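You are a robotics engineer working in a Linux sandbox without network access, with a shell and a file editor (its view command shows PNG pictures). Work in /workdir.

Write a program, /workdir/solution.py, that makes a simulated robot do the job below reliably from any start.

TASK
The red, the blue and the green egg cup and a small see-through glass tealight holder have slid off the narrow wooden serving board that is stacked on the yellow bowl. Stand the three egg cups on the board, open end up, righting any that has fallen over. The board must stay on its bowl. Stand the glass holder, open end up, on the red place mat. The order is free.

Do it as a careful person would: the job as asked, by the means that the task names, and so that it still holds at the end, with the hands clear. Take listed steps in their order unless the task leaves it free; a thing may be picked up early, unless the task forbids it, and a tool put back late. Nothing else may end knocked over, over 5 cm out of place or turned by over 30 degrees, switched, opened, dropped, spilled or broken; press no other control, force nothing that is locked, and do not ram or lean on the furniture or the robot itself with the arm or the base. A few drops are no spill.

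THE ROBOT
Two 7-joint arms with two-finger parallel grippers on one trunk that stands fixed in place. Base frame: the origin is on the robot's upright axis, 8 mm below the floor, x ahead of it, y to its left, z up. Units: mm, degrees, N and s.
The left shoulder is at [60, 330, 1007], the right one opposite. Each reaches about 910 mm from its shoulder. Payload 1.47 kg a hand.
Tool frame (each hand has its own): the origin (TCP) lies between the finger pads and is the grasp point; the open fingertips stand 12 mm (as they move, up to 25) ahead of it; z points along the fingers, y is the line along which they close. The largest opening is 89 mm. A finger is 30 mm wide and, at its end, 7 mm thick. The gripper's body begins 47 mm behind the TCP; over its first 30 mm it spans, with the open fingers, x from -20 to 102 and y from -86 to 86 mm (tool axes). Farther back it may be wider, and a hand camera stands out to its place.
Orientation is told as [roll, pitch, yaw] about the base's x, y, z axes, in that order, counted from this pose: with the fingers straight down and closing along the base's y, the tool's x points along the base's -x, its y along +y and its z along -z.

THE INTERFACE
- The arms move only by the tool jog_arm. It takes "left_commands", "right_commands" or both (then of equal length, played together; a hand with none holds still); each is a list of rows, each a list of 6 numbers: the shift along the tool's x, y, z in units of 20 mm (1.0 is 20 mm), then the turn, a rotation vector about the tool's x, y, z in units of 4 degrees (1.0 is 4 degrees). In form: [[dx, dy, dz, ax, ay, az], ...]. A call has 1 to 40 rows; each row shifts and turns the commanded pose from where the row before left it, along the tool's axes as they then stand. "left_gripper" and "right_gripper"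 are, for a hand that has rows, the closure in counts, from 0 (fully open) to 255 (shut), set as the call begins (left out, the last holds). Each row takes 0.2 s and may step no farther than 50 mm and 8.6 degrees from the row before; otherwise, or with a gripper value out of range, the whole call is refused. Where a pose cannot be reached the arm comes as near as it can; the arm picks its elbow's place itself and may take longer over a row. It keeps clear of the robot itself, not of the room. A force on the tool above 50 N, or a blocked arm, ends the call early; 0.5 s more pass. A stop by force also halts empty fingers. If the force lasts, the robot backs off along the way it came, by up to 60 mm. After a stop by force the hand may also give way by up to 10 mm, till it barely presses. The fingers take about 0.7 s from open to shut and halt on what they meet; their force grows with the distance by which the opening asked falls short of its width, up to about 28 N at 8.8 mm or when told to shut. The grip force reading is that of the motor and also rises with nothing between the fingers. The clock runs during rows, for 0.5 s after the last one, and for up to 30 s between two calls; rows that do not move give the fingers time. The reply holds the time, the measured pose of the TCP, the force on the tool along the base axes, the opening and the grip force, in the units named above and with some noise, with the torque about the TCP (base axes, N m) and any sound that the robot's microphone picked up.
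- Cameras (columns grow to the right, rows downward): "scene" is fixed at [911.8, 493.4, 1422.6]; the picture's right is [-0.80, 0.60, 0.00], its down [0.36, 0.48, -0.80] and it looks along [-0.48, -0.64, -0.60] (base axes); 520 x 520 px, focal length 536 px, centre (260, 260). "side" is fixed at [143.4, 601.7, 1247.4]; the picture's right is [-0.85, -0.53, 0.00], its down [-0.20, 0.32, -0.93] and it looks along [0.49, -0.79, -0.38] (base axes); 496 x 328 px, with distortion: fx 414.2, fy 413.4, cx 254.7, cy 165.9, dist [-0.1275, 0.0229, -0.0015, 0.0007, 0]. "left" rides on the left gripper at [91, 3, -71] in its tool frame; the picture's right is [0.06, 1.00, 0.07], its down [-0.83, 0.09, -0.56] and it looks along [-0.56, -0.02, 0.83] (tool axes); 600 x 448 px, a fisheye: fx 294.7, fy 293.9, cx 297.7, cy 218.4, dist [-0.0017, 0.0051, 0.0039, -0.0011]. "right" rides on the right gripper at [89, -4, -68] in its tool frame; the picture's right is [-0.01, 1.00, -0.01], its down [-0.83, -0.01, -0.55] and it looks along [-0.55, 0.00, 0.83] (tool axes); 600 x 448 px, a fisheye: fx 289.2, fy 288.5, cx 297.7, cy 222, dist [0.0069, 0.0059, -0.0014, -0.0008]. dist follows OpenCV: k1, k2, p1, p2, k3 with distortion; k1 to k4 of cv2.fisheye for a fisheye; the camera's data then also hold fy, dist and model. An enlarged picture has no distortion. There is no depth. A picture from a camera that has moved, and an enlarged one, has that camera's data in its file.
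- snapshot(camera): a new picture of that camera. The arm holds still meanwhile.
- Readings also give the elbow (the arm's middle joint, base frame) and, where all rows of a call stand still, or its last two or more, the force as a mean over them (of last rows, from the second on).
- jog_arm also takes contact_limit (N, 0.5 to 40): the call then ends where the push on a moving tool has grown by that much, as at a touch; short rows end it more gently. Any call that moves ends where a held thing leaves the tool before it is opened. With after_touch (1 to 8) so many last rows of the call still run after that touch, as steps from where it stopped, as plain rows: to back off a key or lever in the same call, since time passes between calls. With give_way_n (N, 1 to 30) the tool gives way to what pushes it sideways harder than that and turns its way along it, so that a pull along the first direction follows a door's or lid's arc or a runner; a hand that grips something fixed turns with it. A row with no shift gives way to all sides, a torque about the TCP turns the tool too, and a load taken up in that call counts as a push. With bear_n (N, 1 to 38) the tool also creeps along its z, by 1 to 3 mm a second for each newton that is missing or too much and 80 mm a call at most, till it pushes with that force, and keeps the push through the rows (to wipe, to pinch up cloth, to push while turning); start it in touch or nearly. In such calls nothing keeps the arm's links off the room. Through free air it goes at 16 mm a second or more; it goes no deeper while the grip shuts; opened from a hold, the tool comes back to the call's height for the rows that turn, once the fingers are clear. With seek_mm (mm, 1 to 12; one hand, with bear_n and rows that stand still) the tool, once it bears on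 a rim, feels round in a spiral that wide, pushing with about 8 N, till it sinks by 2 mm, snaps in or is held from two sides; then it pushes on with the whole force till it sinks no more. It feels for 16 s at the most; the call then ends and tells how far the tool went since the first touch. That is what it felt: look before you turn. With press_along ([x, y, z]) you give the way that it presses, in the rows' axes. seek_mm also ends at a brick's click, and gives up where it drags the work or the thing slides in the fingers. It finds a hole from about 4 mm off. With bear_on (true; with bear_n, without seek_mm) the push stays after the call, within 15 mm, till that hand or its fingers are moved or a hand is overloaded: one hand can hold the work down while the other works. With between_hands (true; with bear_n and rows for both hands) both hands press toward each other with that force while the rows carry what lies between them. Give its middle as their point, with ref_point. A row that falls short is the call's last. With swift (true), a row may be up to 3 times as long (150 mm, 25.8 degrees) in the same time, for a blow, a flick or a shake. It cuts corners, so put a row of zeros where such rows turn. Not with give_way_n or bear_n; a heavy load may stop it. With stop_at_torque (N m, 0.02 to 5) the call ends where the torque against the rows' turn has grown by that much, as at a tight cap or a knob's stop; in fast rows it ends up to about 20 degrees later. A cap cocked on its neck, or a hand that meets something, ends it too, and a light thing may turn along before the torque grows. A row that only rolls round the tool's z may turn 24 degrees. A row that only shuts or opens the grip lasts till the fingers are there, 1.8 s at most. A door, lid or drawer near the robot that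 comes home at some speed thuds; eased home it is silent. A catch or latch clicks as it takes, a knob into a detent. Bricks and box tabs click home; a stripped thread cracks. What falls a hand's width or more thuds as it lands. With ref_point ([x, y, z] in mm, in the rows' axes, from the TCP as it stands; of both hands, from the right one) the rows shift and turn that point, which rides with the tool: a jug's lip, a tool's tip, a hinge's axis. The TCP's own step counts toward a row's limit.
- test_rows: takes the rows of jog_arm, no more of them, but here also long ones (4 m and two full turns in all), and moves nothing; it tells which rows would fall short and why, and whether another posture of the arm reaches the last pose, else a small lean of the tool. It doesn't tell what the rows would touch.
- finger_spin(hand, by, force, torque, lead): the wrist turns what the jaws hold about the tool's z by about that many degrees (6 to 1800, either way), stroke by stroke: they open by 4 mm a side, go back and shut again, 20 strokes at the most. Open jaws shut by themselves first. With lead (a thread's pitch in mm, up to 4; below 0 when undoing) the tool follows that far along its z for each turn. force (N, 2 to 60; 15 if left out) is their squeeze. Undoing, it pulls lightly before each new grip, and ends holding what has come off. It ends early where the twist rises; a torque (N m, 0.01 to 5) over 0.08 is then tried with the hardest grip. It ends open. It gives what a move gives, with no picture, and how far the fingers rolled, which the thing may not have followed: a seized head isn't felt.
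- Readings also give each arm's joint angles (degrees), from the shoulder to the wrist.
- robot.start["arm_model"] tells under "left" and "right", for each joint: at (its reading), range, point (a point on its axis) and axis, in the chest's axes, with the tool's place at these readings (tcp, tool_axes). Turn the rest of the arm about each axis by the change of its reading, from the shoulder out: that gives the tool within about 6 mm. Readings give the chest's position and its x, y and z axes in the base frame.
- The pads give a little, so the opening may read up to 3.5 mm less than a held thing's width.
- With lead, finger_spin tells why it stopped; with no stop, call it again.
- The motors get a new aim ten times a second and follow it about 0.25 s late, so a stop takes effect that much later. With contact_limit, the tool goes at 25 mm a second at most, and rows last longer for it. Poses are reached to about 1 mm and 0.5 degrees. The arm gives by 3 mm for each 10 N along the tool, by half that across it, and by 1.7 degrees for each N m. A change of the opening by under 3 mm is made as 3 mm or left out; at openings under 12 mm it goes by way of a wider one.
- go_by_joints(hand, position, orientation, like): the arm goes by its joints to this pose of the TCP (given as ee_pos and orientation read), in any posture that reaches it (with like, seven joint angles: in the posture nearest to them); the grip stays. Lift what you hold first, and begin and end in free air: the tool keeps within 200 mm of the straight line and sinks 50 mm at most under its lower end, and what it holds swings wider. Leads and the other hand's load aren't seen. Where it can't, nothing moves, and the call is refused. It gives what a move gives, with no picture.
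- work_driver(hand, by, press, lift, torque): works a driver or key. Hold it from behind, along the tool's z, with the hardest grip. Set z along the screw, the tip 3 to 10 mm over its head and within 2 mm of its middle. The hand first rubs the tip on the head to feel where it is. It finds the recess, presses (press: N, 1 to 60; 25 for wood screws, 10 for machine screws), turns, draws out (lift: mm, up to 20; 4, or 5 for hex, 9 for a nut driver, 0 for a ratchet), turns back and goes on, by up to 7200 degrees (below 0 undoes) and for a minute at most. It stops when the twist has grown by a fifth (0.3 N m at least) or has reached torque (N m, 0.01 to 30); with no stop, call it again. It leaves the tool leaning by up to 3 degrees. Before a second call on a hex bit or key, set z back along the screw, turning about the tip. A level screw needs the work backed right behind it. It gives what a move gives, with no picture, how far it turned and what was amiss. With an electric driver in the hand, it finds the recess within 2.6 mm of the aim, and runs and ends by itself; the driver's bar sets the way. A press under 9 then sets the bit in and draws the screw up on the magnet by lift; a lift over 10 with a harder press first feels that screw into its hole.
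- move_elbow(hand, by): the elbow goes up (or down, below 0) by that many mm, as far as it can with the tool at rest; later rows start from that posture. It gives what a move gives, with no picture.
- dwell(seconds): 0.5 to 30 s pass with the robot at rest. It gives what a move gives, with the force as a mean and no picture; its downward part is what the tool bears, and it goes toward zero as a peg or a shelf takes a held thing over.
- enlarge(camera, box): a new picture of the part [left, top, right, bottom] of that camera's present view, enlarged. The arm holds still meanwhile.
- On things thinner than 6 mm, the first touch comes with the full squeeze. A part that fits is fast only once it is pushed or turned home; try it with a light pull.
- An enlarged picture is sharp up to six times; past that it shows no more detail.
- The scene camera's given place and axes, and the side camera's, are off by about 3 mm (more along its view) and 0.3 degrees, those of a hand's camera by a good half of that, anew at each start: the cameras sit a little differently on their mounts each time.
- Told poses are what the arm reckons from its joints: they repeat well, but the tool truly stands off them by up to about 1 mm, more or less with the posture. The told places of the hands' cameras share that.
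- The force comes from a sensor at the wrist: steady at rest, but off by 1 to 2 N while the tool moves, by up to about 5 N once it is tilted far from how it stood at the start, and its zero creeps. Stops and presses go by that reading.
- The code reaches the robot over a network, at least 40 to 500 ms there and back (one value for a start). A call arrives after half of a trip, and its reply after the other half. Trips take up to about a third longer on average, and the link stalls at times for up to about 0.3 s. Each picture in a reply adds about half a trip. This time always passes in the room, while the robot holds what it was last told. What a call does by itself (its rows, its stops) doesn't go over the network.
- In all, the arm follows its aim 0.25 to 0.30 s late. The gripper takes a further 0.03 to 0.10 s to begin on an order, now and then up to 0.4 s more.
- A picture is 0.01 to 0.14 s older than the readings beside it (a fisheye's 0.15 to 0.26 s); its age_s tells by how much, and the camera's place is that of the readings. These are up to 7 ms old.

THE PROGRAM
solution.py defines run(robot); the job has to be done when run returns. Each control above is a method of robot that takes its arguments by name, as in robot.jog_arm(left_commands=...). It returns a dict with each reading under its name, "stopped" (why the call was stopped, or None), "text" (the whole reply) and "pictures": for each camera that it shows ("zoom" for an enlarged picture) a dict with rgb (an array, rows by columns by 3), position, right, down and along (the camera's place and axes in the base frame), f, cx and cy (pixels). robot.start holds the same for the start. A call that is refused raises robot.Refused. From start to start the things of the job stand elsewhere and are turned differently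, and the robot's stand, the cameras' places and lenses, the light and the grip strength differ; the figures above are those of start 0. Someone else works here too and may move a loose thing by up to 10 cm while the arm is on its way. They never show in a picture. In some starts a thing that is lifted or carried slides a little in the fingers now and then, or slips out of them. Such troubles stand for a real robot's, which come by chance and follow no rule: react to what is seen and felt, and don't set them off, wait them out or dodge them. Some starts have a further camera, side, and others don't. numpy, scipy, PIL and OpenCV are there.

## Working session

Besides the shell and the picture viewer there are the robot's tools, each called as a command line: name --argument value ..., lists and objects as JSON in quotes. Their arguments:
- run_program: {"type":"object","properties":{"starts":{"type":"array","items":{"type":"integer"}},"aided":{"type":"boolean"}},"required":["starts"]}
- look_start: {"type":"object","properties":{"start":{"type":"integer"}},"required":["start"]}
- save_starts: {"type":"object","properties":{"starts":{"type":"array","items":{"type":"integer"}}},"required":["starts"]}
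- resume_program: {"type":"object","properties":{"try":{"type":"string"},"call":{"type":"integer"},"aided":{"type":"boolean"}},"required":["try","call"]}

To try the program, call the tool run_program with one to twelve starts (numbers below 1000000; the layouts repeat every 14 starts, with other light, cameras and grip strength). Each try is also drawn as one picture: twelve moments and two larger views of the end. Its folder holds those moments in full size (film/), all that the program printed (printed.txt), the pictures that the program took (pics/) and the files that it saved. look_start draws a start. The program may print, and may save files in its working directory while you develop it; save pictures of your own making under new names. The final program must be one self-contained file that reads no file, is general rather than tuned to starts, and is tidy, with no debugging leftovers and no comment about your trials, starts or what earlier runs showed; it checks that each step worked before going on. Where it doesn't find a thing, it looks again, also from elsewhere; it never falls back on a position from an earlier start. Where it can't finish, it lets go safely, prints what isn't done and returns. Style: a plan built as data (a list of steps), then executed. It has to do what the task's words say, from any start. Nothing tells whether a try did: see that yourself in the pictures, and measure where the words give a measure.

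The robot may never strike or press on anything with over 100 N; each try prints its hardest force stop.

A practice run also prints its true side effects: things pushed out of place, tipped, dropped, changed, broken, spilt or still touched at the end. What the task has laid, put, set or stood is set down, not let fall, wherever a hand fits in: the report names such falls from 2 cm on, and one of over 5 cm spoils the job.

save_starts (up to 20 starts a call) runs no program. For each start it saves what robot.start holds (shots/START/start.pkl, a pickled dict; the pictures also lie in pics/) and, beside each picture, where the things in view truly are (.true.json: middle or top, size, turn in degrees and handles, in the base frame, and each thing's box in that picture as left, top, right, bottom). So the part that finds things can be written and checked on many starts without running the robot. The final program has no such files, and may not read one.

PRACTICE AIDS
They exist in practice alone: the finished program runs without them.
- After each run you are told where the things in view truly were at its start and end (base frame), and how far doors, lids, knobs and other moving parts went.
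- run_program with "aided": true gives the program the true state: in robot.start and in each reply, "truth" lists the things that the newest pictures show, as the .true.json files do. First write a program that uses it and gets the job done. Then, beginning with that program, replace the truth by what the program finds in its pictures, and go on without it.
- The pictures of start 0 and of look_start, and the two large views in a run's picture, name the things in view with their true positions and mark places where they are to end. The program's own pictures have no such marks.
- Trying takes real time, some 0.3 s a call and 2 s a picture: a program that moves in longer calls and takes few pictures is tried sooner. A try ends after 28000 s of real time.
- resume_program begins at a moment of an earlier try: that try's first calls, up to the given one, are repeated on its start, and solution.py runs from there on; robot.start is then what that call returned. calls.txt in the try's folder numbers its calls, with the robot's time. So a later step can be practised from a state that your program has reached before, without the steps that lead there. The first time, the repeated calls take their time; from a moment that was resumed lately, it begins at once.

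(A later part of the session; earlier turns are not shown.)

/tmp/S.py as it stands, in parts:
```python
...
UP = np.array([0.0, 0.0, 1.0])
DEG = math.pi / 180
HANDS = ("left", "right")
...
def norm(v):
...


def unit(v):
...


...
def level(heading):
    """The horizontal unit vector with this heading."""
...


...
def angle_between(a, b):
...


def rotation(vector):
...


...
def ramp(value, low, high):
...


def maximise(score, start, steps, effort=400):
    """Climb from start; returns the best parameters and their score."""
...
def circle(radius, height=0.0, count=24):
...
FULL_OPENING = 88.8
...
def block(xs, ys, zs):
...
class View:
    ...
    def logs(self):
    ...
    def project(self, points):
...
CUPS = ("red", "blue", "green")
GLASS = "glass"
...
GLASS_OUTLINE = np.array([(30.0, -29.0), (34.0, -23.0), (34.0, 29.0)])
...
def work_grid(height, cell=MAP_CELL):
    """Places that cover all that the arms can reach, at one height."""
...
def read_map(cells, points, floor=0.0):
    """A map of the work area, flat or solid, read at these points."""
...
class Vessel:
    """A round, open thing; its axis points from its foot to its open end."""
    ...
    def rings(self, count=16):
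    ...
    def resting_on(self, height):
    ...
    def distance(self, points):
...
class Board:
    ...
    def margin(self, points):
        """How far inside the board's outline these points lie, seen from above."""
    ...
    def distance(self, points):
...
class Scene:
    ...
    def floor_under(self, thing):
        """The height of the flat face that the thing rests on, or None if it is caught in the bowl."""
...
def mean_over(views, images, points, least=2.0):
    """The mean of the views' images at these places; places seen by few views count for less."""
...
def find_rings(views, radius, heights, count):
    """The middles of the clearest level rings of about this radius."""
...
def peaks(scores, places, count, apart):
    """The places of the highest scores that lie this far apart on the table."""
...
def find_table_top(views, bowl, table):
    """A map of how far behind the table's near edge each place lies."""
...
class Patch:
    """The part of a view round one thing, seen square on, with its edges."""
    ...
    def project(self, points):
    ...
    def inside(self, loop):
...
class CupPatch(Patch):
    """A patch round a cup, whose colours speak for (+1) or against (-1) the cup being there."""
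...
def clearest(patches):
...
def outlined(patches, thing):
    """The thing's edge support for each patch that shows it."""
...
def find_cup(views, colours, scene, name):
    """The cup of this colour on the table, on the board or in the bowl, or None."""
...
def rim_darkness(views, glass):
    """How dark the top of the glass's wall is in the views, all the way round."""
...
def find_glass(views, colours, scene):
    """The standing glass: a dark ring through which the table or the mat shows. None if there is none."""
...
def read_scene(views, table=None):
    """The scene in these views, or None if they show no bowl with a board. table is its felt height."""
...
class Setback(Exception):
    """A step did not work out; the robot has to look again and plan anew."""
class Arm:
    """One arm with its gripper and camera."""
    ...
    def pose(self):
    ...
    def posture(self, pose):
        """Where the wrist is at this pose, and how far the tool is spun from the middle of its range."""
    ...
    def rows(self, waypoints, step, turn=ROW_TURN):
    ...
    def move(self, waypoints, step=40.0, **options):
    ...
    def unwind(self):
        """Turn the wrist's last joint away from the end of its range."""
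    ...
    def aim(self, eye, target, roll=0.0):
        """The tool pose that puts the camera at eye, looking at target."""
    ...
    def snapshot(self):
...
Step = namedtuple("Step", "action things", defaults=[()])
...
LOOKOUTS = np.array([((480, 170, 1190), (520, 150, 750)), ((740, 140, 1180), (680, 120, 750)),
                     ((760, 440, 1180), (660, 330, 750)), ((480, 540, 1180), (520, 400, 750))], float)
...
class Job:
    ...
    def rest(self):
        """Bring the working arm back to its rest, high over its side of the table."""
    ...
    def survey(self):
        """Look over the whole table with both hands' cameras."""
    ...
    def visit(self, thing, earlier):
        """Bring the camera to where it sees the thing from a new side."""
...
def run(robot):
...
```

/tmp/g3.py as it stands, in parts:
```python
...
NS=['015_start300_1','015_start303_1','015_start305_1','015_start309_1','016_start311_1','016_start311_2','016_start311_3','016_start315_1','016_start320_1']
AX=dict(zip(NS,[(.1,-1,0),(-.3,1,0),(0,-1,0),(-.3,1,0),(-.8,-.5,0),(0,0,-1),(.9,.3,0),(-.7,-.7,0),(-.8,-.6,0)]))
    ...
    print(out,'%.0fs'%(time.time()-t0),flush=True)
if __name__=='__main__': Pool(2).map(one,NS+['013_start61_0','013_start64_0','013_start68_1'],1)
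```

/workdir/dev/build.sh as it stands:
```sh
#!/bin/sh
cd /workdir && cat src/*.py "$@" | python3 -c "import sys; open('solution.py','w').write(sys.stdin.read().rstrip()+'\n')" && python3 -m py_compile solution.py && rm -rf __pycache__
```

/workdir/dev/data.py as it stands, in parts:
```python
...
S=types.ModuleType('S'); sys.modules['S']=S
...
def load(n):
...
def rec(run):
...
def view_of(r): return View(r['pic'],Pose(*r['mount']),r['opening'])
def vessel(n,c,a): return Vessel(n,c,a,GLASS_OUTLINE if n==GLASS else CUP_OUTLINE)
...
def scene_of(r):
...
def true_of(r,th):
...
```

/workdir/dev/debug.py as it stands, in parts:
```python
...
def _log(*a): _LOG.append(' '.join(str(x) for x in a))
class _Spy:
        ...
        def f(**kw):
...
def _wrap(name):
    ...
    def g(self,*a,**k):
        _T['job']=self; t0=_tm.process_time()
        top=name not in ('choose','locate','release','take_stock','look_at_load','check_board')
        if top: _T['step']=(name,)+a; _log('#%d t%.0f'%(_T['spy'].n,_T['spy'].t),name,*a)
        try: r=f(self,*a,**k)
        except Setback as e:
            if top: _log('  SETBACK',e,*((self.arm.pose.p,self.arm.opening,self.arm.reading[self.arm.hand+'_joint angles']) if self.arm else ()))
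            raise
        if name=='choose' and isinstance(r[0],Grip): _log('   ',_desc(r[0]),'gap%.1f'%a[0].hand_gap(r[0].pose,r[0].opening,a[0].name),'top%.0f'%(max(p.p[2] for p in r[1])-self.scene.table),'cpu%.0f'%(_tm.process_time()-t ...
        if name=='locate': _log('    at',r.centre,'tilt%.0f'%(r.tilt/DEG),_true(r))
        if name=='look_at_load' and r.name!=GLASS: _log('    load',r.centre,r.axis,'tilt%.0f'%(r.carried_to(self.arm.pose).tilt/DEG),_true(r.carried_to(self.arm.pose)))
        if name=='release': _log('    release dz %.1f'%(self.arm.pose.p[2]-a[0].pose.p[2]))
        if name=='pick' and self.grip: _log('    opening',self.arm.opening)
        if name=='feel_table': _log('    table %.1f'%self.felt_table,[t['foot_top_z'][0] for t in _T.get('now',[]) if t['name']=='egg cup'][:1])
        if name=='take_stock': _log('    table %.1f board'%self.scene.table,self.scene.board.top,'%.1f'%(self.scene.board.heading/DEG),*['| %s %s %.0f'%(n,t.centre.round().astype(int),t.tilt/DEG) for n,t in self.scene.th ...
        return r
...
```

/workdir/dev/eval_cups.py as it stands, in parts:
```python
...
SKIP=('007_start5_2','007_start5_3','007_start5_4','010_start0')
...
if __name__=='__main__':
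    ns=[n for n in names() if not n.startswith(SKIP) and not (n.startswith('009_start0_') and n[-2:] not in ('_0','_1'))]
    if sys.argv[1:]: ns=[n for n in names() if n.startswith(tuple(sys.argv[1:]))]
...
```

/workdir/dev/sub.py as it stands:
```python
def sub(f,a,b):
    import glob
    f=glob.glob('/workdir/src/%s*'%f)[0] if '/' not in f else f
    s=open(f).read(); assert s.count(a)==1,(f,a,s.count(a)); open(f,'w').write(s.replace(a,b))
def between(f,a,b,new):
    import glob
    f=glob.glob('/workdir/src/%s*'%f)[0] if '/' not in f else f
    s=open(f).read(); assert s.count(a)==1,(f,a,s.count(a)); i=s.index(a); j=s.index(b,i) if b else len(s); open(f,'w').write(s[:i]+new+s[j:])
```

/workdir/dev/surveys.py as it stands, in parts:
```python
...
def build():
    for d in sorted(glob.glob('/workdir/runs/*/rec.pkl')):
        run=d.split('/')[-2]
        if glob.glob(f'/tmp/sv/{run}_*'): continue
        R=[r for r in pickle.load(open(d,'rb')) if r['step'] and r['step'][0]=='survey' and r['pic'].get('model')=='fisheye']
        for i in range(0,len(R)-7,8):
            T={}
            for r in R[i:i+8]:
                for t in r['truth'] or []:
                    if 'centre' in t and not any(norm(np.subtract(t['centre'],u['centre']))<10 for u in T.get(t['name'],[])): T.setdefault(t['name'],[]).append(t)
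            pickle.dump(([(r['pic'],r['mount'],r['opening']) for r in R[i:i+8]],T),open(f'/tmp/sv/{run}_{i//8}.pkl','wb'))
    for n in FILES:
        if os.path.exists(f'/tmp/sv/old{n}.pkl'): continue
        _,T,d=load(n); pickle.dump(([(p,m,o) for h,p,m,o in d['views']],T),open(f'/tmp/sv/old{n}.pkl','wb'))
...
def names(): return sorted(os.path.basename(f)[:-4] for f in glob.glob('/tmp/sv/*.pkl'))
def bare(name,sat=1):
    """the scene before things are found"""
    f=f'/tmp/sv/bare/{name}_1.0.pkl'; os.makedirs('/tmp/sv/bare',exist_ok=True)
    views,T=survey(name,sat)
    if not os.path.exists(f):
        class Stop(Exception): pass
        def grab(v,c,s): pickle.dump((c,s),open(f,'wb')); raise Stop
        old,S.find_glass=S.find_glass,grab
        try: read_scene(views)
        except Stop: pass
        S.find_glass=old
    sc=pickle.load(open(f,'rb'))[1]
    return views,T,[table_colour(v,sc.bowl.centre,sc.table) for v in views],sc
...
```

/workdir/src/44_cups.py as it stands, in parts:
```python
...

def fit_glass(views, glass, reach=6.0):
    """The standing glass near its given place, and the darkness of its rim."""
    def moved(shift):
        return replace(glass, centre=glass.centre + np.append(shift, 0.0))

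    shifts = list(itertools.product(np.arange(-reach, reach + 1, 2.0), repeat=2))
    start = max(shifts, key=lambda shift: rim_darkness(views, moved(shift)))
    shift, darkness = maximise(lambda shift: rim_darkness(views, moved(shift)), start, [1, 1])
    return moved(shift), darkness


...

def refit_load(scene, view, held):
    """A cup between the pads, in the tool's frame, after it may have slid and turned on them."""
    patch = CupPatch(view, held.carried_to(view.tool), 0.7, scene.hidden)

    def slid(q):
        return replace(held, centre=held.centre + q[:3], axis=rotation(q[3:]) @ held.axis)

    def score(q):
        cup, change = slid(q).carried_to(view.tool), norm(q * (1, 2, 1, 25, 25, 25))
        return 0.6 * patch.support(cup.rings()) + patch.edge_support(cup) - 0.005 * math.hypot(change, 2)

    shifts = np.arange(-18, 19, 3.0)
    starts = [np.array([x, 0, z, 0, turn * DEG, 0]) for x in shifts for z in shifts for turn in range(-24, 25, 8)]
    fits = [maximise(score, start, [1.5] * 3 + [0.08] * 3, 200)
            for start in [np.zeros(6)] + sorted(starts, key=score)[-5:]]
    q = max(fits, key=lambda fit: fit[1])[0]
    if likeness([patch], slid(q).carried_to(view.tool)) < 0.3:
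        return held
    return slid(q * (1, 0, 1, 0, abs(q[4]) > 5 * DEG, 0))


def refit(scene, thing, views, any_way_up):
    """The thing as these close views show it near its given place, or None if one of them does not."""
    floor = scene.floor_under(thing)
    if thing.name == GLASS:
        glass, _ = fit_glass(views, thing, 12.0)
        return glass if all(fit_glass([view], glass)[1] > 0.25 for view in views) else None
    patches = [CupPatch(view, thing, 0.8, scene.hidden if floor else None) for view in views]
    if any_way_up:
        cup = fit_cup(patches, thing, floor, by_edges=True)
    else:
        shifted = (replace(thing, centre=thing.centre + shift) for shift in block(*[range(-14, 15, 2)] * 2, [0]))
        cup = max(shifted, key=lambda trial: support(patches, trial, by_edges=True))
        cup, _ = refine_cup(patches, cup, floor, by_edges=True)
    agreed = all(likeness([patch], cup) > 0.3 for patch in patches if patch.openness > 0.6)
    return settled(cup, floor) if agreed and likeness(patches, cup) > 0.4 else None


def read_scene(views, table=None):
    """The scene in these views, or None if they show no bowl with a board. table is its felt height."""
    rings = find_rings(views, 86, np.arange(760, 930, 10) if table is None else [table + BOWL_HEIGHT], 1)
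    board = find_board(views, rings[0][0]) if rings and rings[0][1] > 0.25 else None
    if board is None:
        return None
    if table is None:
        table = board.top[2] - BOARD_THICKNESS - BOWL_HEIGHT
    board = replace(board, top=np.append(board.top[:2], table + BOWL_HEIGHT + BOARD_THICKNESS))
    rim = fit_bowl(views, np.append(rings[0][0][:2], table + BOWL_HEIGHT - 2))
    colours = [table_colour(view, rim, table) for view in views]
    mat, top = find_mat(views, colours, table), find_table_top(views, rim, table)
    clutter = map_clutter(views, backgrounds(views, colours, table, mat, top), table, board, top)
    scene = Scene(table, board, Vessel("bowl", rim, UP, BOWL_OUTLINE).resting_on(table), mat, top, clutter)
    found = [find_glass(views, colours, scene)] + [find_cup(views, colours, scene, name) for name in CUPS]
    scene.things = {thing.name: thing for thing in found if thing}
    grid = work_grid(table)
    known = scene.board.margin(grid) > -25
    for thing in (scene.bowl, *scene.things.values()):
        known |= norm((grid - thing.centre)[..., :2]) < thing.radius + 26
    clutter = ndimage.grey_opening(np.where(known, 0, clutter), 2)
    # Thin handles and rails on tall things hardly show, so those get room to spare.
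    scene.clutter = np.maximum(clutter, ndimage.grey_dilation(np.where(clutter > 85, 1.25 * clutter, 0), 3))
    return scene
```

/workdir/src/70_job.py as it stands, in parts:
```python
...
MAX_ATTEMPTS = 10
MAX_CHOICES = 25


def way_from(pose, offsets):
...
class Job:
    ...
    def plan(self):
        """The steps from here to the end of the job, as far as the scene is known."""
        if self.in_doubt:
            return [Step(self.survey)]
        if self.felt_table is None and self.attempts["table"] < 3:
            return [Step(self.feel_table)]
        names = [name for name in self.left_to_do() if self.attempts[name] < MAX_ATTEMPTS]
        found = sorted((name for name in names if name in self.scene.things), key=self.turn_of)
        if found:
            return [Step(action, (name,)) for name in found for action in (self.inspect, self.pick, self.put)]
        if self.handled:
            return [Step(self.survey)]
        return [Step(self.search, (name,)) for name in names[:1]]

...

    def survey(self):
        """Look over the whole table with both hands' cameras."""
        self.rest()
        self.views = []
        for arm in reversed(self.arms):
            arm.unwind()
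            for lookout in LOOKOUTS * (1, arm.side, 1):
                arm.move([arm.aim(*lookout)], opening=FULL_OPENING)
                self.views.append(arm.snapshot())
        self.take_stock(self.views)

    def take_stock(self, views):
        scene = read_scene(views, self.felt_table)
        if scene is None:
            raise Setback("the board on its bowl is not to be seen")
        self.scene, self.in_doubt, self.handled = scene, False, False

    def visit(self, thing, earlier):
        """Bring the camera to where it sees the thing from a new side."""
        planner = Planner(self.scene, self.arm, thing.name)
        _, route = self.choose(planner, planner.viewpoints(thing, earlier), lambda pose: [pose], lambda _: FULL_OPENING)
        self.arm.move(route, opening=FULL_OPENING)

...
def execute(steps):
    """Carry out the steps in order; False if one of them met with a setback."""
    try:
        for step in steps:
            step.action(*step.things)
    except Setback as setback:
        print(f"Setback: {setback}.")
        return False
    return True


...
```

```bash
cd /workdir && export OMP_NUM_THREADS=1 OPENBLAS_NUM_THREADS=1 && cat > /tmp/g4.py <<'E'
import sys; sys.path.insert(0,'dev')
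from surveys import *
from multiprocessing import Pool
cv2.setNumThreads(1)
sys.path.insert(0,'/tmp')
from g3 import NS,AX
from eval_cups import SKIP
def one(n):
    views,T,colours,scene=bare(n); g=find_glass(views,colours,scene)
    return rim_darkness(views,g) if g else 0,n
def close(run):
    out=[]
    for r in pickle.load(open(f'runs/{run}/rec.pkl','rb')):
        if r['pic'].get('model')=='fisheye' or not r['step'] or r['step'][1:2]!=(GLASS,) or r['held']: continue
        r['pic']['rgb']=cv2.imdecode(r['pic']['rgb'],1); v=view_of(r); sc=scene_of(r); g=sc.things[GLASS]
        p=Patch(v,g,1.0,sc.hidden); m=p.inside(cv2.convexHull(p.project(g.rings()).reshape(-1,2))[:,0])*p.seen
        L=p.logs[...,0]; dark=np.uint8(L<np.median(L[p.seen])-0.75)
        thick=cv2.morphologyEx(dark,cv2.MORPH_OPEN,cv2.getStructuringElement(cv2.MORPH_ELLIPSE,(7,7)))
        def rd(h): return max(rim_darkness([v],replace(h,centre=h.centre+s)) for s in block(*[range(-5,6)]*2,[0]))
        out.append((round(g.tilt/DEG),unit(v.position-g.centre)@g.axis,(dark*m).sum()/m.sum(),(thick*m).sum()/m.sum(),rd(g),rd(replace(g,axis=-g.axis)),p.openness,run,r['call']))
    return out
if __name__=='__main__':
    P=Pool(2)
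    ns=[n for n in names() if not n.startswith(SKIP) and not (n.startswith('009_start0_') and n[-2:] not in ('_0','_1')) and n not in NS]
    print(['%.2f %s'%x for x in sorted(P.map(one,ns))[:10]])
    C=sum(P.map(close,[d.split('/')[1] for d in sorted(glob.glob('runs/*/rec.pkl'))]),[])
    up=[c for c in C if c[0]==0]; print(len(up),'upright: thick max',sorted(round(c[3],3) for c in up)[-5:])
    for c in sorted(up,key=lambda c:c[4])[:6]+sorted(c for c in C if c[0]): print('%d face %+.2f dark %.2f thick %.3f rim %.2f flipped %.2f open %.2f %s %d'%c)
E
python3 /tmp/g4.py
```

```text
['0.26 013_start65_1', '0.28 009_start10_1', '0.28 old5', '0.29 016_start311_0', '0.29 008_start6_0', '0.29 old6', '0.31 013_start62_0', '0.31 008_start6_1', '0.32 007_start5_1', '0.32 007_start5_0']
125 upright: thick max [np.float64(0.033), np.float64(0.034), np.float64(0.042), np.float64(0.075), np.float64(0.099)]
0 face +0.40 dark 0.01 thick 0.000 rim 0.27 flipped 0.06 open 1.00 016_start311 34
0 face +0.41 dark 0.02 thick 0.000 rim 0.33 flipped 0.08 open 1.00 015_start305 34
0 face +0.39 dark 0.03 thick 0.000 rim 0.39 flipped 0.10 open 1.00 016_start320 34
0 face +0.64 dark 0.05 thick 0.000 rim 0.44 flipped 0.09 open 0.92 008_start6 31
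0 face +0.50 dark 0.04 thick 0.000 rim 0.47 flipped 0.09 open 1.00 015_start303 34
0 face +0.60 dark 0.06 thick 0.000 rim 0.50 flipped 0.06 open 1.00 015_start309 34
90 face -0.93 dark 0.12 thick 0.023 rim 0.34 flipped 0.26 open 1.00 016_start320 71
90 face -0.87 dark 0.10 thick 0.066 rim 0.26 flipped 0.24 open 1.00 016_start311 71
90 face -0.57 dark 0.19 thick 0.138 rim 0.26 flipped 0.26 open 1.00 015_start305 67
90 face -0.57 dark 0.18 thick 0.111 rim 0.29 flipped 0.32 open 1.00 015_start300 67
90 face -0.38 dark 0.09 thick 0.039 rim 0.13 flipped 0.30 open 1.00 016_start311 117
90 face -0.34 dark 0.21 thick 0.150 rim 0.29 flipped 0.26 open 1.00 016_start320 68
90 face -0.33 dark 0.15 thick 0.033 rim 0.23 flipped 0.34 open 1.00 016_start315 71
90 face -0.33 dark 0.11 thick 0.057 rim 0.22 flipped 0.29 open 1.00 015_start309 64
90 face -0.33 dark 0.13 thick 0.063 rim 0.29 flipped 0.37 open 1.00 015_start303 64
90 face -0.31 dark 0.12 thick 0.022 rim 0.26 flipped 0.18 open 1.00 016_start311 68
90 face -0.26 dark 0.05 thick 0.000 rim 0.24 flipped 0.10 open 1.00 016_start311 137
90 face -0.07 dark 0.06 thick 0.000 rim 0.37 flipped 0.08 open 1.00 016_start315 65
90 face +0.01 dark 0.01 thick 0.000 rim 0.31 flipped 0.06 open 1.00 016_start311 65
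90 face +0.03 dark 0.04 thick 0.000 rim 0.37 flipped 0.16 open 1.00 016_start320 65
90 face +0.08 dark 0.00 thick 0.000 rim 0.35 flipped 0.22 open 1.00 015_start309 44
90 face +0.14 dark 0.00 thick 0.000 rim 0.27 flipped 0.23 open 1.00 015_start303 44
90 face +0.34 dark 0.01 thick 0.000 rim 0.36 flipped 0.20 open 1.00 015_start300 64
90 face +0.34 dark 0.01 thick 0.000 rim 0.36 flipped 0.19 open 1.00 015_start305 64
90 face +0.39 dark 0.01 thick 0.000 rim 0.31 flipped 0.09 open 1.00 016_start311 45
90 face +0.39 dark 0.02 thick 0.000 rim 0.38 flipped 0.16 open 1.00 016_start320 45
90 face +0.42 dark 0.01 thick 0.000 rim 0.36 flipped 0.19 open 1.00 015_start305 44
90 face +0.43 dark 0.03 thick 0.000 rim 0.45 flipped 0.29 open 1.00 016_start311 140
90 face +0.54 dark 0.07 thick 0.000 rim 0.56 flipped 0.17 open 1.00 016_start315 68
90 face +0.55 dark 0.04 thick 0.000 rim 0.49 flipped 0.16 open 1.00 015_start309 67
90 face +0.55 dark 0.04 thick 0.000 rim 0.47 flipped 0.16 open 1.00 015_start303 67
90 face +0.79 dark 0.13 thick 0.045 rim 0.65 flipped 0.34 open 1.00 016_start311 143
90 face +0.95 dark 0.13 thick 0.037 rim 0.39 flipped 0.25 open 1.00 015_start300 44
90 face +0.95 dark 0.22 thick 0.058 rim 0.77 flipped 0.39 open 1.00 016_start315 45
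180 face -0.94 dark 0.10 thick 0.061 rim 0.22 flipped 0.26 open 1.00 016_start311 101
180 face -0.93 dark 0.20 thick 0.162 rim 0.28 flipped 0.44 open 1.00 016_start320 82
180 face -0.87 dark 0.15 thick 0.111 rim 0.19 flipped 0.21 open 1.00 016_start311 81
180 face -0.82 dark 0.27 thick 0.230 rim 0.11 flipped 0.29 open 1.00 016_start311 104
180 face -0.38 dark 0.13 thick 0.038 rim 0.07 flipped 0.35 open 1.00 016_start311 107
180 face -0.34 dark 0.11 thick 0.036 rim 0.08 flipped 0.26 open 1.00 016_start315 81
```

```bash
cd /workdir && PYTHONPATH=dev python3 - <<'E'
from sub import *
between('44','def fit_glass(views','def refit_load','''def mirrored(patch, glass):
    """How well the dark in a patch suits the way the glass faces: seen from its foot, its wall mirrors black."""
    within = patch.inside(cv2.convexHull(patch.project(glass.rings()).reshape(-1, 2))[:, 0]) * patch.seen
    if not within.any():
        return 0.0
    light = patch.logs[..., 0]
    dark = np.average(light < np.median(light[patch.seen]) - 0.75, weights=within)
    expected = np.interp(unit(patch.eye - glass.centre) @ glass.axis, (-0.35, 0.0, 0.5, 0.8), (1, -1, -1, 0))
    return (ramp(dark, 0.03, 0.11) - 0.5) * expected * patch.openness


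def fit_glass(views, scene, glass, any_way_up):
    """The glass near its given place, by its contour and its dark rim, and how well it matches the views."""
    patches = clearest(Patch(view, glass, 1.3, scene.hidden) for view in views)
    floor = scene.floor_under(glass) or scene.table

    def score(trial):
        return outlined(patches, trial) + rim_darkness(views, trial)

    def varied(start, q):
        return replace(start, centre=start.centre + np.append(q[:2], 0.0), axis=rotation(q[2] * UP) @ start.axis)

    def refined(start):
        return varied(start, maximise(lambda q: score(varied(start, q)), np.zeros(3), [1.5, 1.5, 0.08], 120)[0])

    axes = (UP, *circle(1.0)[:12]) if any_way_up else (glass.axis,)
    poses, shifts = [replace(glass, axis=axis).resting_on(floor) for axis in axes], block(*[range(-15, 16, 3)] * 2, [0])
    fits = sorted((max((varied(pose, shift) for shift in shifts), key=score) for pose in poses), key=score)[-3:]
    fits = [refined(replace(fit, axis=way * fit.axis)) for fit in fits for way in (1, -1)[:1 + any_way_up]]
    best = max(fits, key=lambda fit: score(fit) + 0.8 * np.mean([mirrored(patch, fit) for patch in patches]))
    return best, score(best)


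def glass_rims(views, colours, scene):
    """Places with a level dark ring through which the table or the mat shows, the clearest first."""
    light = [np.float32(v.logs[..., 1] > c[1] - 0.6) for v, c in zip(views, colours)]
    scored = []
    for rim, roundness in find_rings(views, 31, [scene.table + 57], 6):
        glass = Vessel(GLASS, rim, UP, GLASS_OUTLINE).resting_on(scene.table)
        darkness = max(rim_darkness(views, replace(glass, centre=glass.centre + shift))
                       for shift in block(*[range(-5, 6)] * 2, [0]))
        clear = mean_over(views, light, rim + circle(16.0)[None]).mean()
        scored.append((roundness * darkness * (1.0 if read_map(scene.mat, rim) > 0 else ramp(clear, 0.1, 0.5)), glass))
    return [glass.centre for score, glass in sorted(scored, key=lambda entry: -entry[0]) if score > 0.035]


def glints(views, scene):
    """Places near the bowl or the mat that are as full of edges as a glass on its side."""
    cell = 4.0
    grid = work_grid(scene.table + 32, cell)
    busy = [ramp(cv2.morphologyEx(v.logs, cv2.MORPH_GRADIENT, np.ones((5, 5))).max(2), 0.12, 0.3) for v in views]
    solids = np.min([solid.distance(grid) for solid in scene.solids(GLASS)], 0)
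    agreed = mean_over(views, busy, grid, 3) ** 2 * (solids > 12)
    blob = cv2.GaussianBlur(agreed, (0, 0), 20 / cell) - 1.3 * cv2.GaussianBlur(agreed, (0, 0), 45 / cell)
    near = read_map(ndimage.grey_dilation(scene.mat, 35), grid) > 0
    near |= (scene.board.margin(grid) > -130) & (read_map(ndimage.uniform_filter(scene.clutter, 15), grid) < 70)
    return [place for place, _ in peaks(blob * near * (read_map(scene.top, grid) > 0), grid, 3, 50)]


def find_glass(views, colours, scene):
    """The glass, whichever way up it is, or None."""
    for place in glass_rims(views, colours, scene) + glints(views, scene):
        if read_map(scene.top, place) > 0 and scene.bowl.distance(place) > 20:
            glass, match = fit_glass(views, scene, Vessel(GLASS, place, UP, GLASS_OUTLINE), True)
            if match > 0.6:
                return glass
    return None


''')
between('44','    floor = scene.floor_under(thing)\n    if thing.name == GLASS:','    patches = [CupPatch(view, thing, 0.8','''    if thing.name == GLASS:
        glass, _ = fit_glass(views, scene, thing, any_way_up)
        return glass if all(fit_glass([view], scene, glass, False)[1] > 0.6 for view in views[-2:]) else None
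    floor = scene.floor_under(thing)
''')
between('44','    found = [find_glass(views','    grid = work_grid(table)\n    known','''    for name in (*CUPS, GLASS):
        thing = find_glass(views, colours, scene) if name == GLASS else find_cup(views, colours, scene, name)
        if thing is not None:
            scene.things[name] = thing
''')
sub('dev/surveys.py','def grab(v,c,s):','def grab(v,c,s,n):')
sub('dev/surveys.py','old,S.find_glass=S.find_glass,grab','old,S.find_cup=S.find_cup,grab')
sub('dev/surveys.py','S.find_glass=old','S.find_cup=old')
E
export OMP_NUM_THREADS=1 OPENBLAS_NUM_THREADS=1 && cat > dev/eval_glass.py <<'E'
import sys; sys.path.insert(0,'dev')
from surveys import *
from eval_cups import SKIP
from multiprocessing import Pool
cv2.setNumThreads(1)
NS=['015_start300_1','015_start303_1','015_start305_1','015_start309_1','016_start311_1','016_start311_2','016_start311_3','016_start315_1','016_start320_1']
AX=dict(zip(NS,[(.1,-1,0),(-.3,1,0),(0,-1,0),(-.3,1,0),(-.8,-.5,0),(0,0,-1),(.9,.3,0),(-.7,-.7,0),(-.8,-.6,0)]))
def one(n):
    views,T,colours,scene=bare(n); t=T['tealight holder'][0]; ax=np.array(AX.get(n,UP),float)
    scene.things={k:vessel(k,np.array(c['centre'],float),UP) for k,c in zip(CUPS,T['egg cup'])}
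    out=n.ljust(15); t0=time.time()
    for tag,ps in (('R',glass_rims(views,colours,scene)),('G',glints(views,scene))):
        for p in ps:
            if not(read_map(scene.top,p)>0 and scene.bowl.distance(p)>20): continue
            g,m=fit_glass(views,scene,Vessel(GLASS,p,UP,GLASS_OUTLINE),True); e=norm(g.centre-t['centre'])
            out+=' %s*%.2f(off%.0f e%.0f a%.0f)'%(tag,m,norm((p-t['centre'])[:2]),e,angle_between(g.axis,ax)/DEG) if e<30 else ' %s %.2f'%(tag,m)+(str(g.centre[:2].astype(int)) if m>.55 else '')
    print(out,flush=True)
if __name__=='__main__':
    ns=[n for n in names() if not n.startswith(SKIP) and not (n.startswith('009_start0_') and n[-2:] not in ('_0','_1')) and n not in NS]
    Pool(2).map(one,ns if sys.argv[1:] else NS+['013_start61_0','013_start64_0','013_start68_1','008_start6_0'],1)
E
time python3 dev/eval_glass.py
```

```text
015_start303_1  G*0.77(off21 e2 a2) G*0.86(off33 e2 a2) G 0.27
015_start300_1  R*1.04(off8 e3 a0) G*1.02(off28 e3 a0) G*1.02(off28 e3 a1) G 0.17
015_start305_1  G*0.74(off32 e4 a3) G*0.76(off27 e3 a1) G 0.09
015_start309_1  G*0.75(off15 e6 a3) G*0.78(off37 e6 a3) G 0.41
016_start311_1  G*0.64(off11 e8 a172) G 0.50 G 0.42
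016_start311_2  R*0.80(off4 e5 a0) G*0.80(off14 e5 a0) G 0.41 G 0.32
016_start311_3  G 0.50 G 0.52 G 0.13
016_start315_1  G 0.37 G 0.10 G 0.19
016_start320_1  R*1.12(off17 e4 a0) G 0.25 G 0.18 G*1.12(off13 e5 a0)
013_start61_0   R*1.45(off1 e1 a0) G*1.44(off30 e1 a0) G 0.53 G 0.47
013_start64_0   R*1.64(off3 e1 a0) G 0.44 G 0.14 G 0.25
013_start68_1   R*1.72(off8 e3 a0) G 0.23 G 0.24 G 0.21
008_start6_0    R*1.32(off0 e2 a0) G 0.33 G 0.21 G 0.54
real	2m29.238s
user	4m27.653s
sys	0m1.720s
```

```bash
cd /workdir && PYTHONPATH=dev python3 - <<'E'
from sub import *
sub('44','cv2.GaussianBlur(agreed, (0, 0), 20 / cell) - 1.3 * cv2.GaussianBlur(agreed, (0, 0), 45 / cell)','cv2.GaussianBlur(agreed, (0, 0), 27 / cell) - 1.1 * cv2.GaussianBlur(agreed, (0, 0), 60 / cell)')
E
cat > dev/eval_glass_close.py <<'E'
import sys; sys.path.insert(0,'dev')
from data import *
from multiprocessing import Pool
cv2.setNumThreads(1)
def one(run):
    out=run.ljust(13); ups=[]; rng=np.random.default_rng(1); rows=[]
    for r in pickle.load(open(f'runs/{run}/rec.pkl','rb')):
        if r['pic'].get('model')=='fisheye' or not r['step'] or r['step'][1:2]!=(GLASS,) or r['held']: continue
        r['pic']['rgb']=cv2.imdecode(r['pic']['rgb'],1); v=view_of(r); sc=scene_of(r); g=sc.things[GLASS]; st=r['step'][0]
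        t=true_of(r,g); t=np.array(t['centre'],float) if t else g.centre
        if st=='inspect':
            ups=(ups if len(ups)==1 else [])+[v]
            if len(ups)<2: continue
            vs=ups; cur=f=fit_glass(ups,sc,replace(g,centre=g.centre+np.append(rng.uniform(-6,6,2),0),axis=UP),True)[0]
        elif st=='pick': vs=[v]; f=fit_glass(ups+[v,v],sc,cur,False)[0]
        else: vs=[v]; f=fit_glass(vs,sc,g,False)[0]
        gone=max(fit_glass([v],sc,replace(f,centre=f.centre+s),False)[1] for s in circle(45.,count=4))
        rows.append((run,st,r['call'],g.tilt/DEG,norm(f.centre-t),angle_between(f.axis,g.axis)/DEG,min(fit_glass([w],sc,f,False)[1] for w in vs),gone))
    return rows
if __name__=='__main__':
    R=sum(Pool(2).map(one,[d.split('/')[1] for d in sorted(glob.glob('runs/*/rec.pkl'))],1),[])
    for r in R:
        if r[3]>10 or r[4]>4 or r[5]>5 or r[6]<.9: print('%s %s %d tilt%.0f err %.1f ang %.0f match %.2f gone %.2f'%r)
    A=np.array([r[4:] for r in R if r[3]<10]); print(len(A),A.mean(0).tolist(),A.max(0).tolist())
E
export OMP_NUM_THREADS=1 OPENBLAS_NUM_THREADS=1; time python3 dev/eval_glass_close.py
```

```text
007_start5 inspect 31 tilt0 err 4.1 ang 0 match 2.48 gone 0.71
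007_start5 pick 34 tilt0 err 4.3 ang 0 match 2.15 gone 0.60
007_start5 put 74 tilt0 err 4.3 ang 0 match 2.42 gone 2.11
015_start300 put 44 tilt90 err 1.4 ang 3 match 2.49 gone 1.43
015_start300 inspect 67 tilt90 err 2.1 ang 1 match 1.25 gone 0.55
015_start303 put 44 tilt90 err 2.5 ang 0 match 0.98 gone 0.67
015_start303 inspect 67 tilt90 err 0.6 ang 0 match 1.14 gone 0.61
015_start305 put 44 tilt90 err 0.4 ang 0 match 1.24 gone 0.75
015_start305 inspect 67 tilt90 err 1.3 ang 2 match 1.09 gone 0.56
015_start309 put 44 tilt90 err 3.9 ang 1 match 1.14 gone 0.67
015_start309 inspect 67 tilt90 err 2.9 ang 0 match 1.08 gone 0.74
016_start311 put 45 tilt90 err 4.6 ang 1 match 1.12 gone 0.51
016_start311 inspect 68 tilt90 err 4.1 ang 0 match 0.80 gone 0.61
016_start311 pick 71 tilt90 err 3.6 ang 1 match 1.45 gone 1.01
016_start311 put 81 tilt180 err 2.8 ang 0 match 1.29 gone 0.90
016_start311 inspect 104 tilt180 err 2.4 ang 0 match 1.17 gone 0.70
016_start311 pick 107 tilt180 err 2.2 ang 0 match 0.96 gone 0.85
016_start311 put 117 tilt90 err 2.5 ang 1 match 0.97 gone 0.81
016_start311 inspect 140 tilt90 err 1.6 ang 0 match 0.99 gone 1.00
016_start311 pick 143 tilt90 err 2.3 ang 1 match 2.08 gone 1.25
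016_start315 put 45 tilt90 err 2.8 ang 1 match 2.39 gone 1.33
016_start315 inspect 68 tilt90 err 1.9 ang 0 match 1.11 gone 0.65
016_start315 pick 71 tilt90 err 1.4 ang 1 match 1.15 gone 0.66
016_start315 put 81 tilt180 err 2.8 ang 0 match 0.98 gone 0.74
016_start320 put 45 tilt90 err 3.3 ang 0 match 1.34 gone 0.39
016_start320 inspect 68 tilt90 err 2.9 ang 3 match 1.10 gone 0.61
016_start320 pick 71 tilt90 err 2.4 ang 3 match 1.48 gone 1.09
016_start320 put 82 tilt180 err 2.3 ang 0 match 1.47 gone 0.37
92 [1.629345847793828, 0.00011459665254114644, 2.285134964236594, 0.8370649581261802] [4.308191788243404, 0.00011459665254114654, 2.5245572620868684, 2.809606432088482]
real	2m36.101s
user	4m40.278s
sys	0m2.641s
```

```bash
cd /workdir && PYTHONPATH=dev python3 - <<'E'
from sub import *
sub('44','''        return glass if all(fit_glass([view], scene, glass, False)[1] > 0.6 for view in views[-2:]) else None
''','''        singles = [fit_glass([view], scene, glass, False) for view in views[-2:]]
        return glass if all(match > 0.7 and norm(fit.centre - glass.centre) < 9 for fit, match in singles) else None
''')
sub('dev/eval_glass_close.py',"gone=max(fit_glass([v],sc,replace(f,centre=f.centre+s),False)[1] for s in circle(45.,count=4))","gone=max(norm(fit_glass([w],sc,f,False)[0].centre-f.centre) for w in vs)")
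sub('dev/eval_glass_close.py',"if r[3]>10 or r[4]>4 or r[5]>5 or r[6]<.9:","if r[4]>4.5 or r[5]>5 or r[6]<(.9 if r[3]>10 else 1.6) or r[7]>4.5:")
E
export OMP_NUM_THREADS=1 OPENBLAS_NUM_THREADS=1; python3 dev/eval_glass_close.py; (python3 dev/eval_glass.py all > /tmp/glass_all.txt 2>&1 &) ; dev/build.sh dev/debug.py && echo built
```

```text
007_start5 inspect 31 tilt0 err 4.1 ang 0 match 2.48 gone 5.04
008_start6 inspect 31 tilt0 err 1.9 ang 0 match 1.48 gone 4.39
015_start303 pick 34 tilt0 err 0.8 ang 0 match 1.42 gone 4.50
015_start305 pick 34 tilt0 err 0.5 ang 0 match 1.34 gone 3.29
015_start309 pick 34 tilt0 err 2.1 ang 0 match 1.56 gone 1.43
016_start311 pick 34 tilt0 err 1.6 ang 0 match 1.22 gone 3.97
016_start311 put 45 tilt90 err 4.6 ang 1 match 1.12 gone 0.68
016_start311 inspect 68 tilt90 err 4.1 ang 0 match 0.80 gone 2.51
016_start320 pick 34 tilt0 err 1.5 ang 0 match 1.33 gone 1.31
92 [1.629345847793828, 0.00011459665254114644, 2.285134964236594, 1.1831335868840684] [4.308191788243404, 0.00011459665254114654, 2.5245572620868684, 5.036972474697375]
built
```

```bash
cd /workdir && cat > /tmp/r.py <<'E'
import sys; sys.path.insert(0,'dev')
from data import *
W=[]
for n in list(range(0,28))+list(range(200,214)):
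    st=pickle.load(open(f'shots/{n}/start.pkl','rb'))
    for h in HANDS:
        a=Arm(types.SimpleNamespace(start=st),h); row=[]
        for L in LOOKOUTS:
            ps=[a.aim(*(L+o)*(1,a.side,1)) for o in circle(35.,count=8)]
            ws=[a.posture(p)[0]-a.shoulder for p in ps]
            row+=[max(map(norm,ws)),min(norm(w[:2]) for w in ws),min(p.p[2] for p in ps)]
        W.append(row+list(a.shoulder*(1,a.side,1))+list(a.pose.p*(1,a.side,1)))
W=np.array(W); print(W.min(0)); print(W.max(0))
E
python3 /tmp/r.py
```

```text
[ 310.2  170.4 1074.0  560.1  435.9 1073.1  587.7  450.0 1083.0  350.0  195.8 1075.1   59.9  329.8 1006.8  302.4   54.2 1040.7]
[ 354.4  185.6 1088.8  603.0  461.5 1089.7  634.2  481.9 1100.6  397.2  219.7 1090.9   60.3  330.2 1007.2  513.6  654.9 1163.0]
```

```bash
cd /workdir && PYTHONPATH=dev python3 - <<'E'
from sub import *
sub('70','''        if self.in_doubt:
            return [Step(self.survey)]
''','''        if self.in_doubt:
            return [Step(self.survey)] if self.attempts["scene"] < 5 else []
''')
between('70','    def survey(self):','    def visit(','''    def survey(self):
        """Look over the whole table with both hands' cameras, from somewhat other places each time."""
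        self.attempts.update(["survey", "scene"])
        self.rest()
        self.views = []
        lookouts = LOOKOUTS + 25 * level(137.5 * DEG * self.attempts["survey"]) * (self.attempts["survey"] > 1)
        for arm in reversed(self.arms):
            arm.unwind()
            for lookout in lookouts * (1, arm.side, 1):
                arm.move([arm.aim(*lookout)], opening=FULL_OPENING)
                self.views.append(arm.snapshot())
        self.take_stock(self.views)

    def take_stock(self, views):
        scene = read_scene(views, self.felt_table)
        if scene is None:
            raise Setback("the board on its bowl or the mat is not to be seen")
        self.scene, self.in_doubt, self.handled = scene, False, False
        self.attempts["scene"] = 0

''')
sub('44','''None if they show no bowl with a board. table is its felt height."""''','''None if they lack the bowl, its board or the mat. table is its felt height."""''')
sub('44','''find_table_top(views, rim, table)
''','''find_table_top(views, rim, table)
    if not mat.any():
        return None
''')
sub('70','''    except Setback as setback:
        print(f"Setback: {setback}.")''','''    except (Setback, *UNREADABLE) as setback:
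        print(f"Setback: {setback}.")''')
sub('70','MAX_CHOICES = 25\n','''MAX_CHOICES = 25
UNREADABLE = (ValueError, IndexError, ZeroDivisionError, cv2.error)  # from fits to pictures that show nothing usable
''')
sub('dev/debug.py',"        except Setback as e:\n","        except Exception as e:\n            if not isinstance(e,Setback): _log(_tb.format_exc())\n")
E
dev/build.sh dev/debug.py && echo built; sleep 500; cat /tmp/glass_all.txt | wc -l
```

```text
built
38
```

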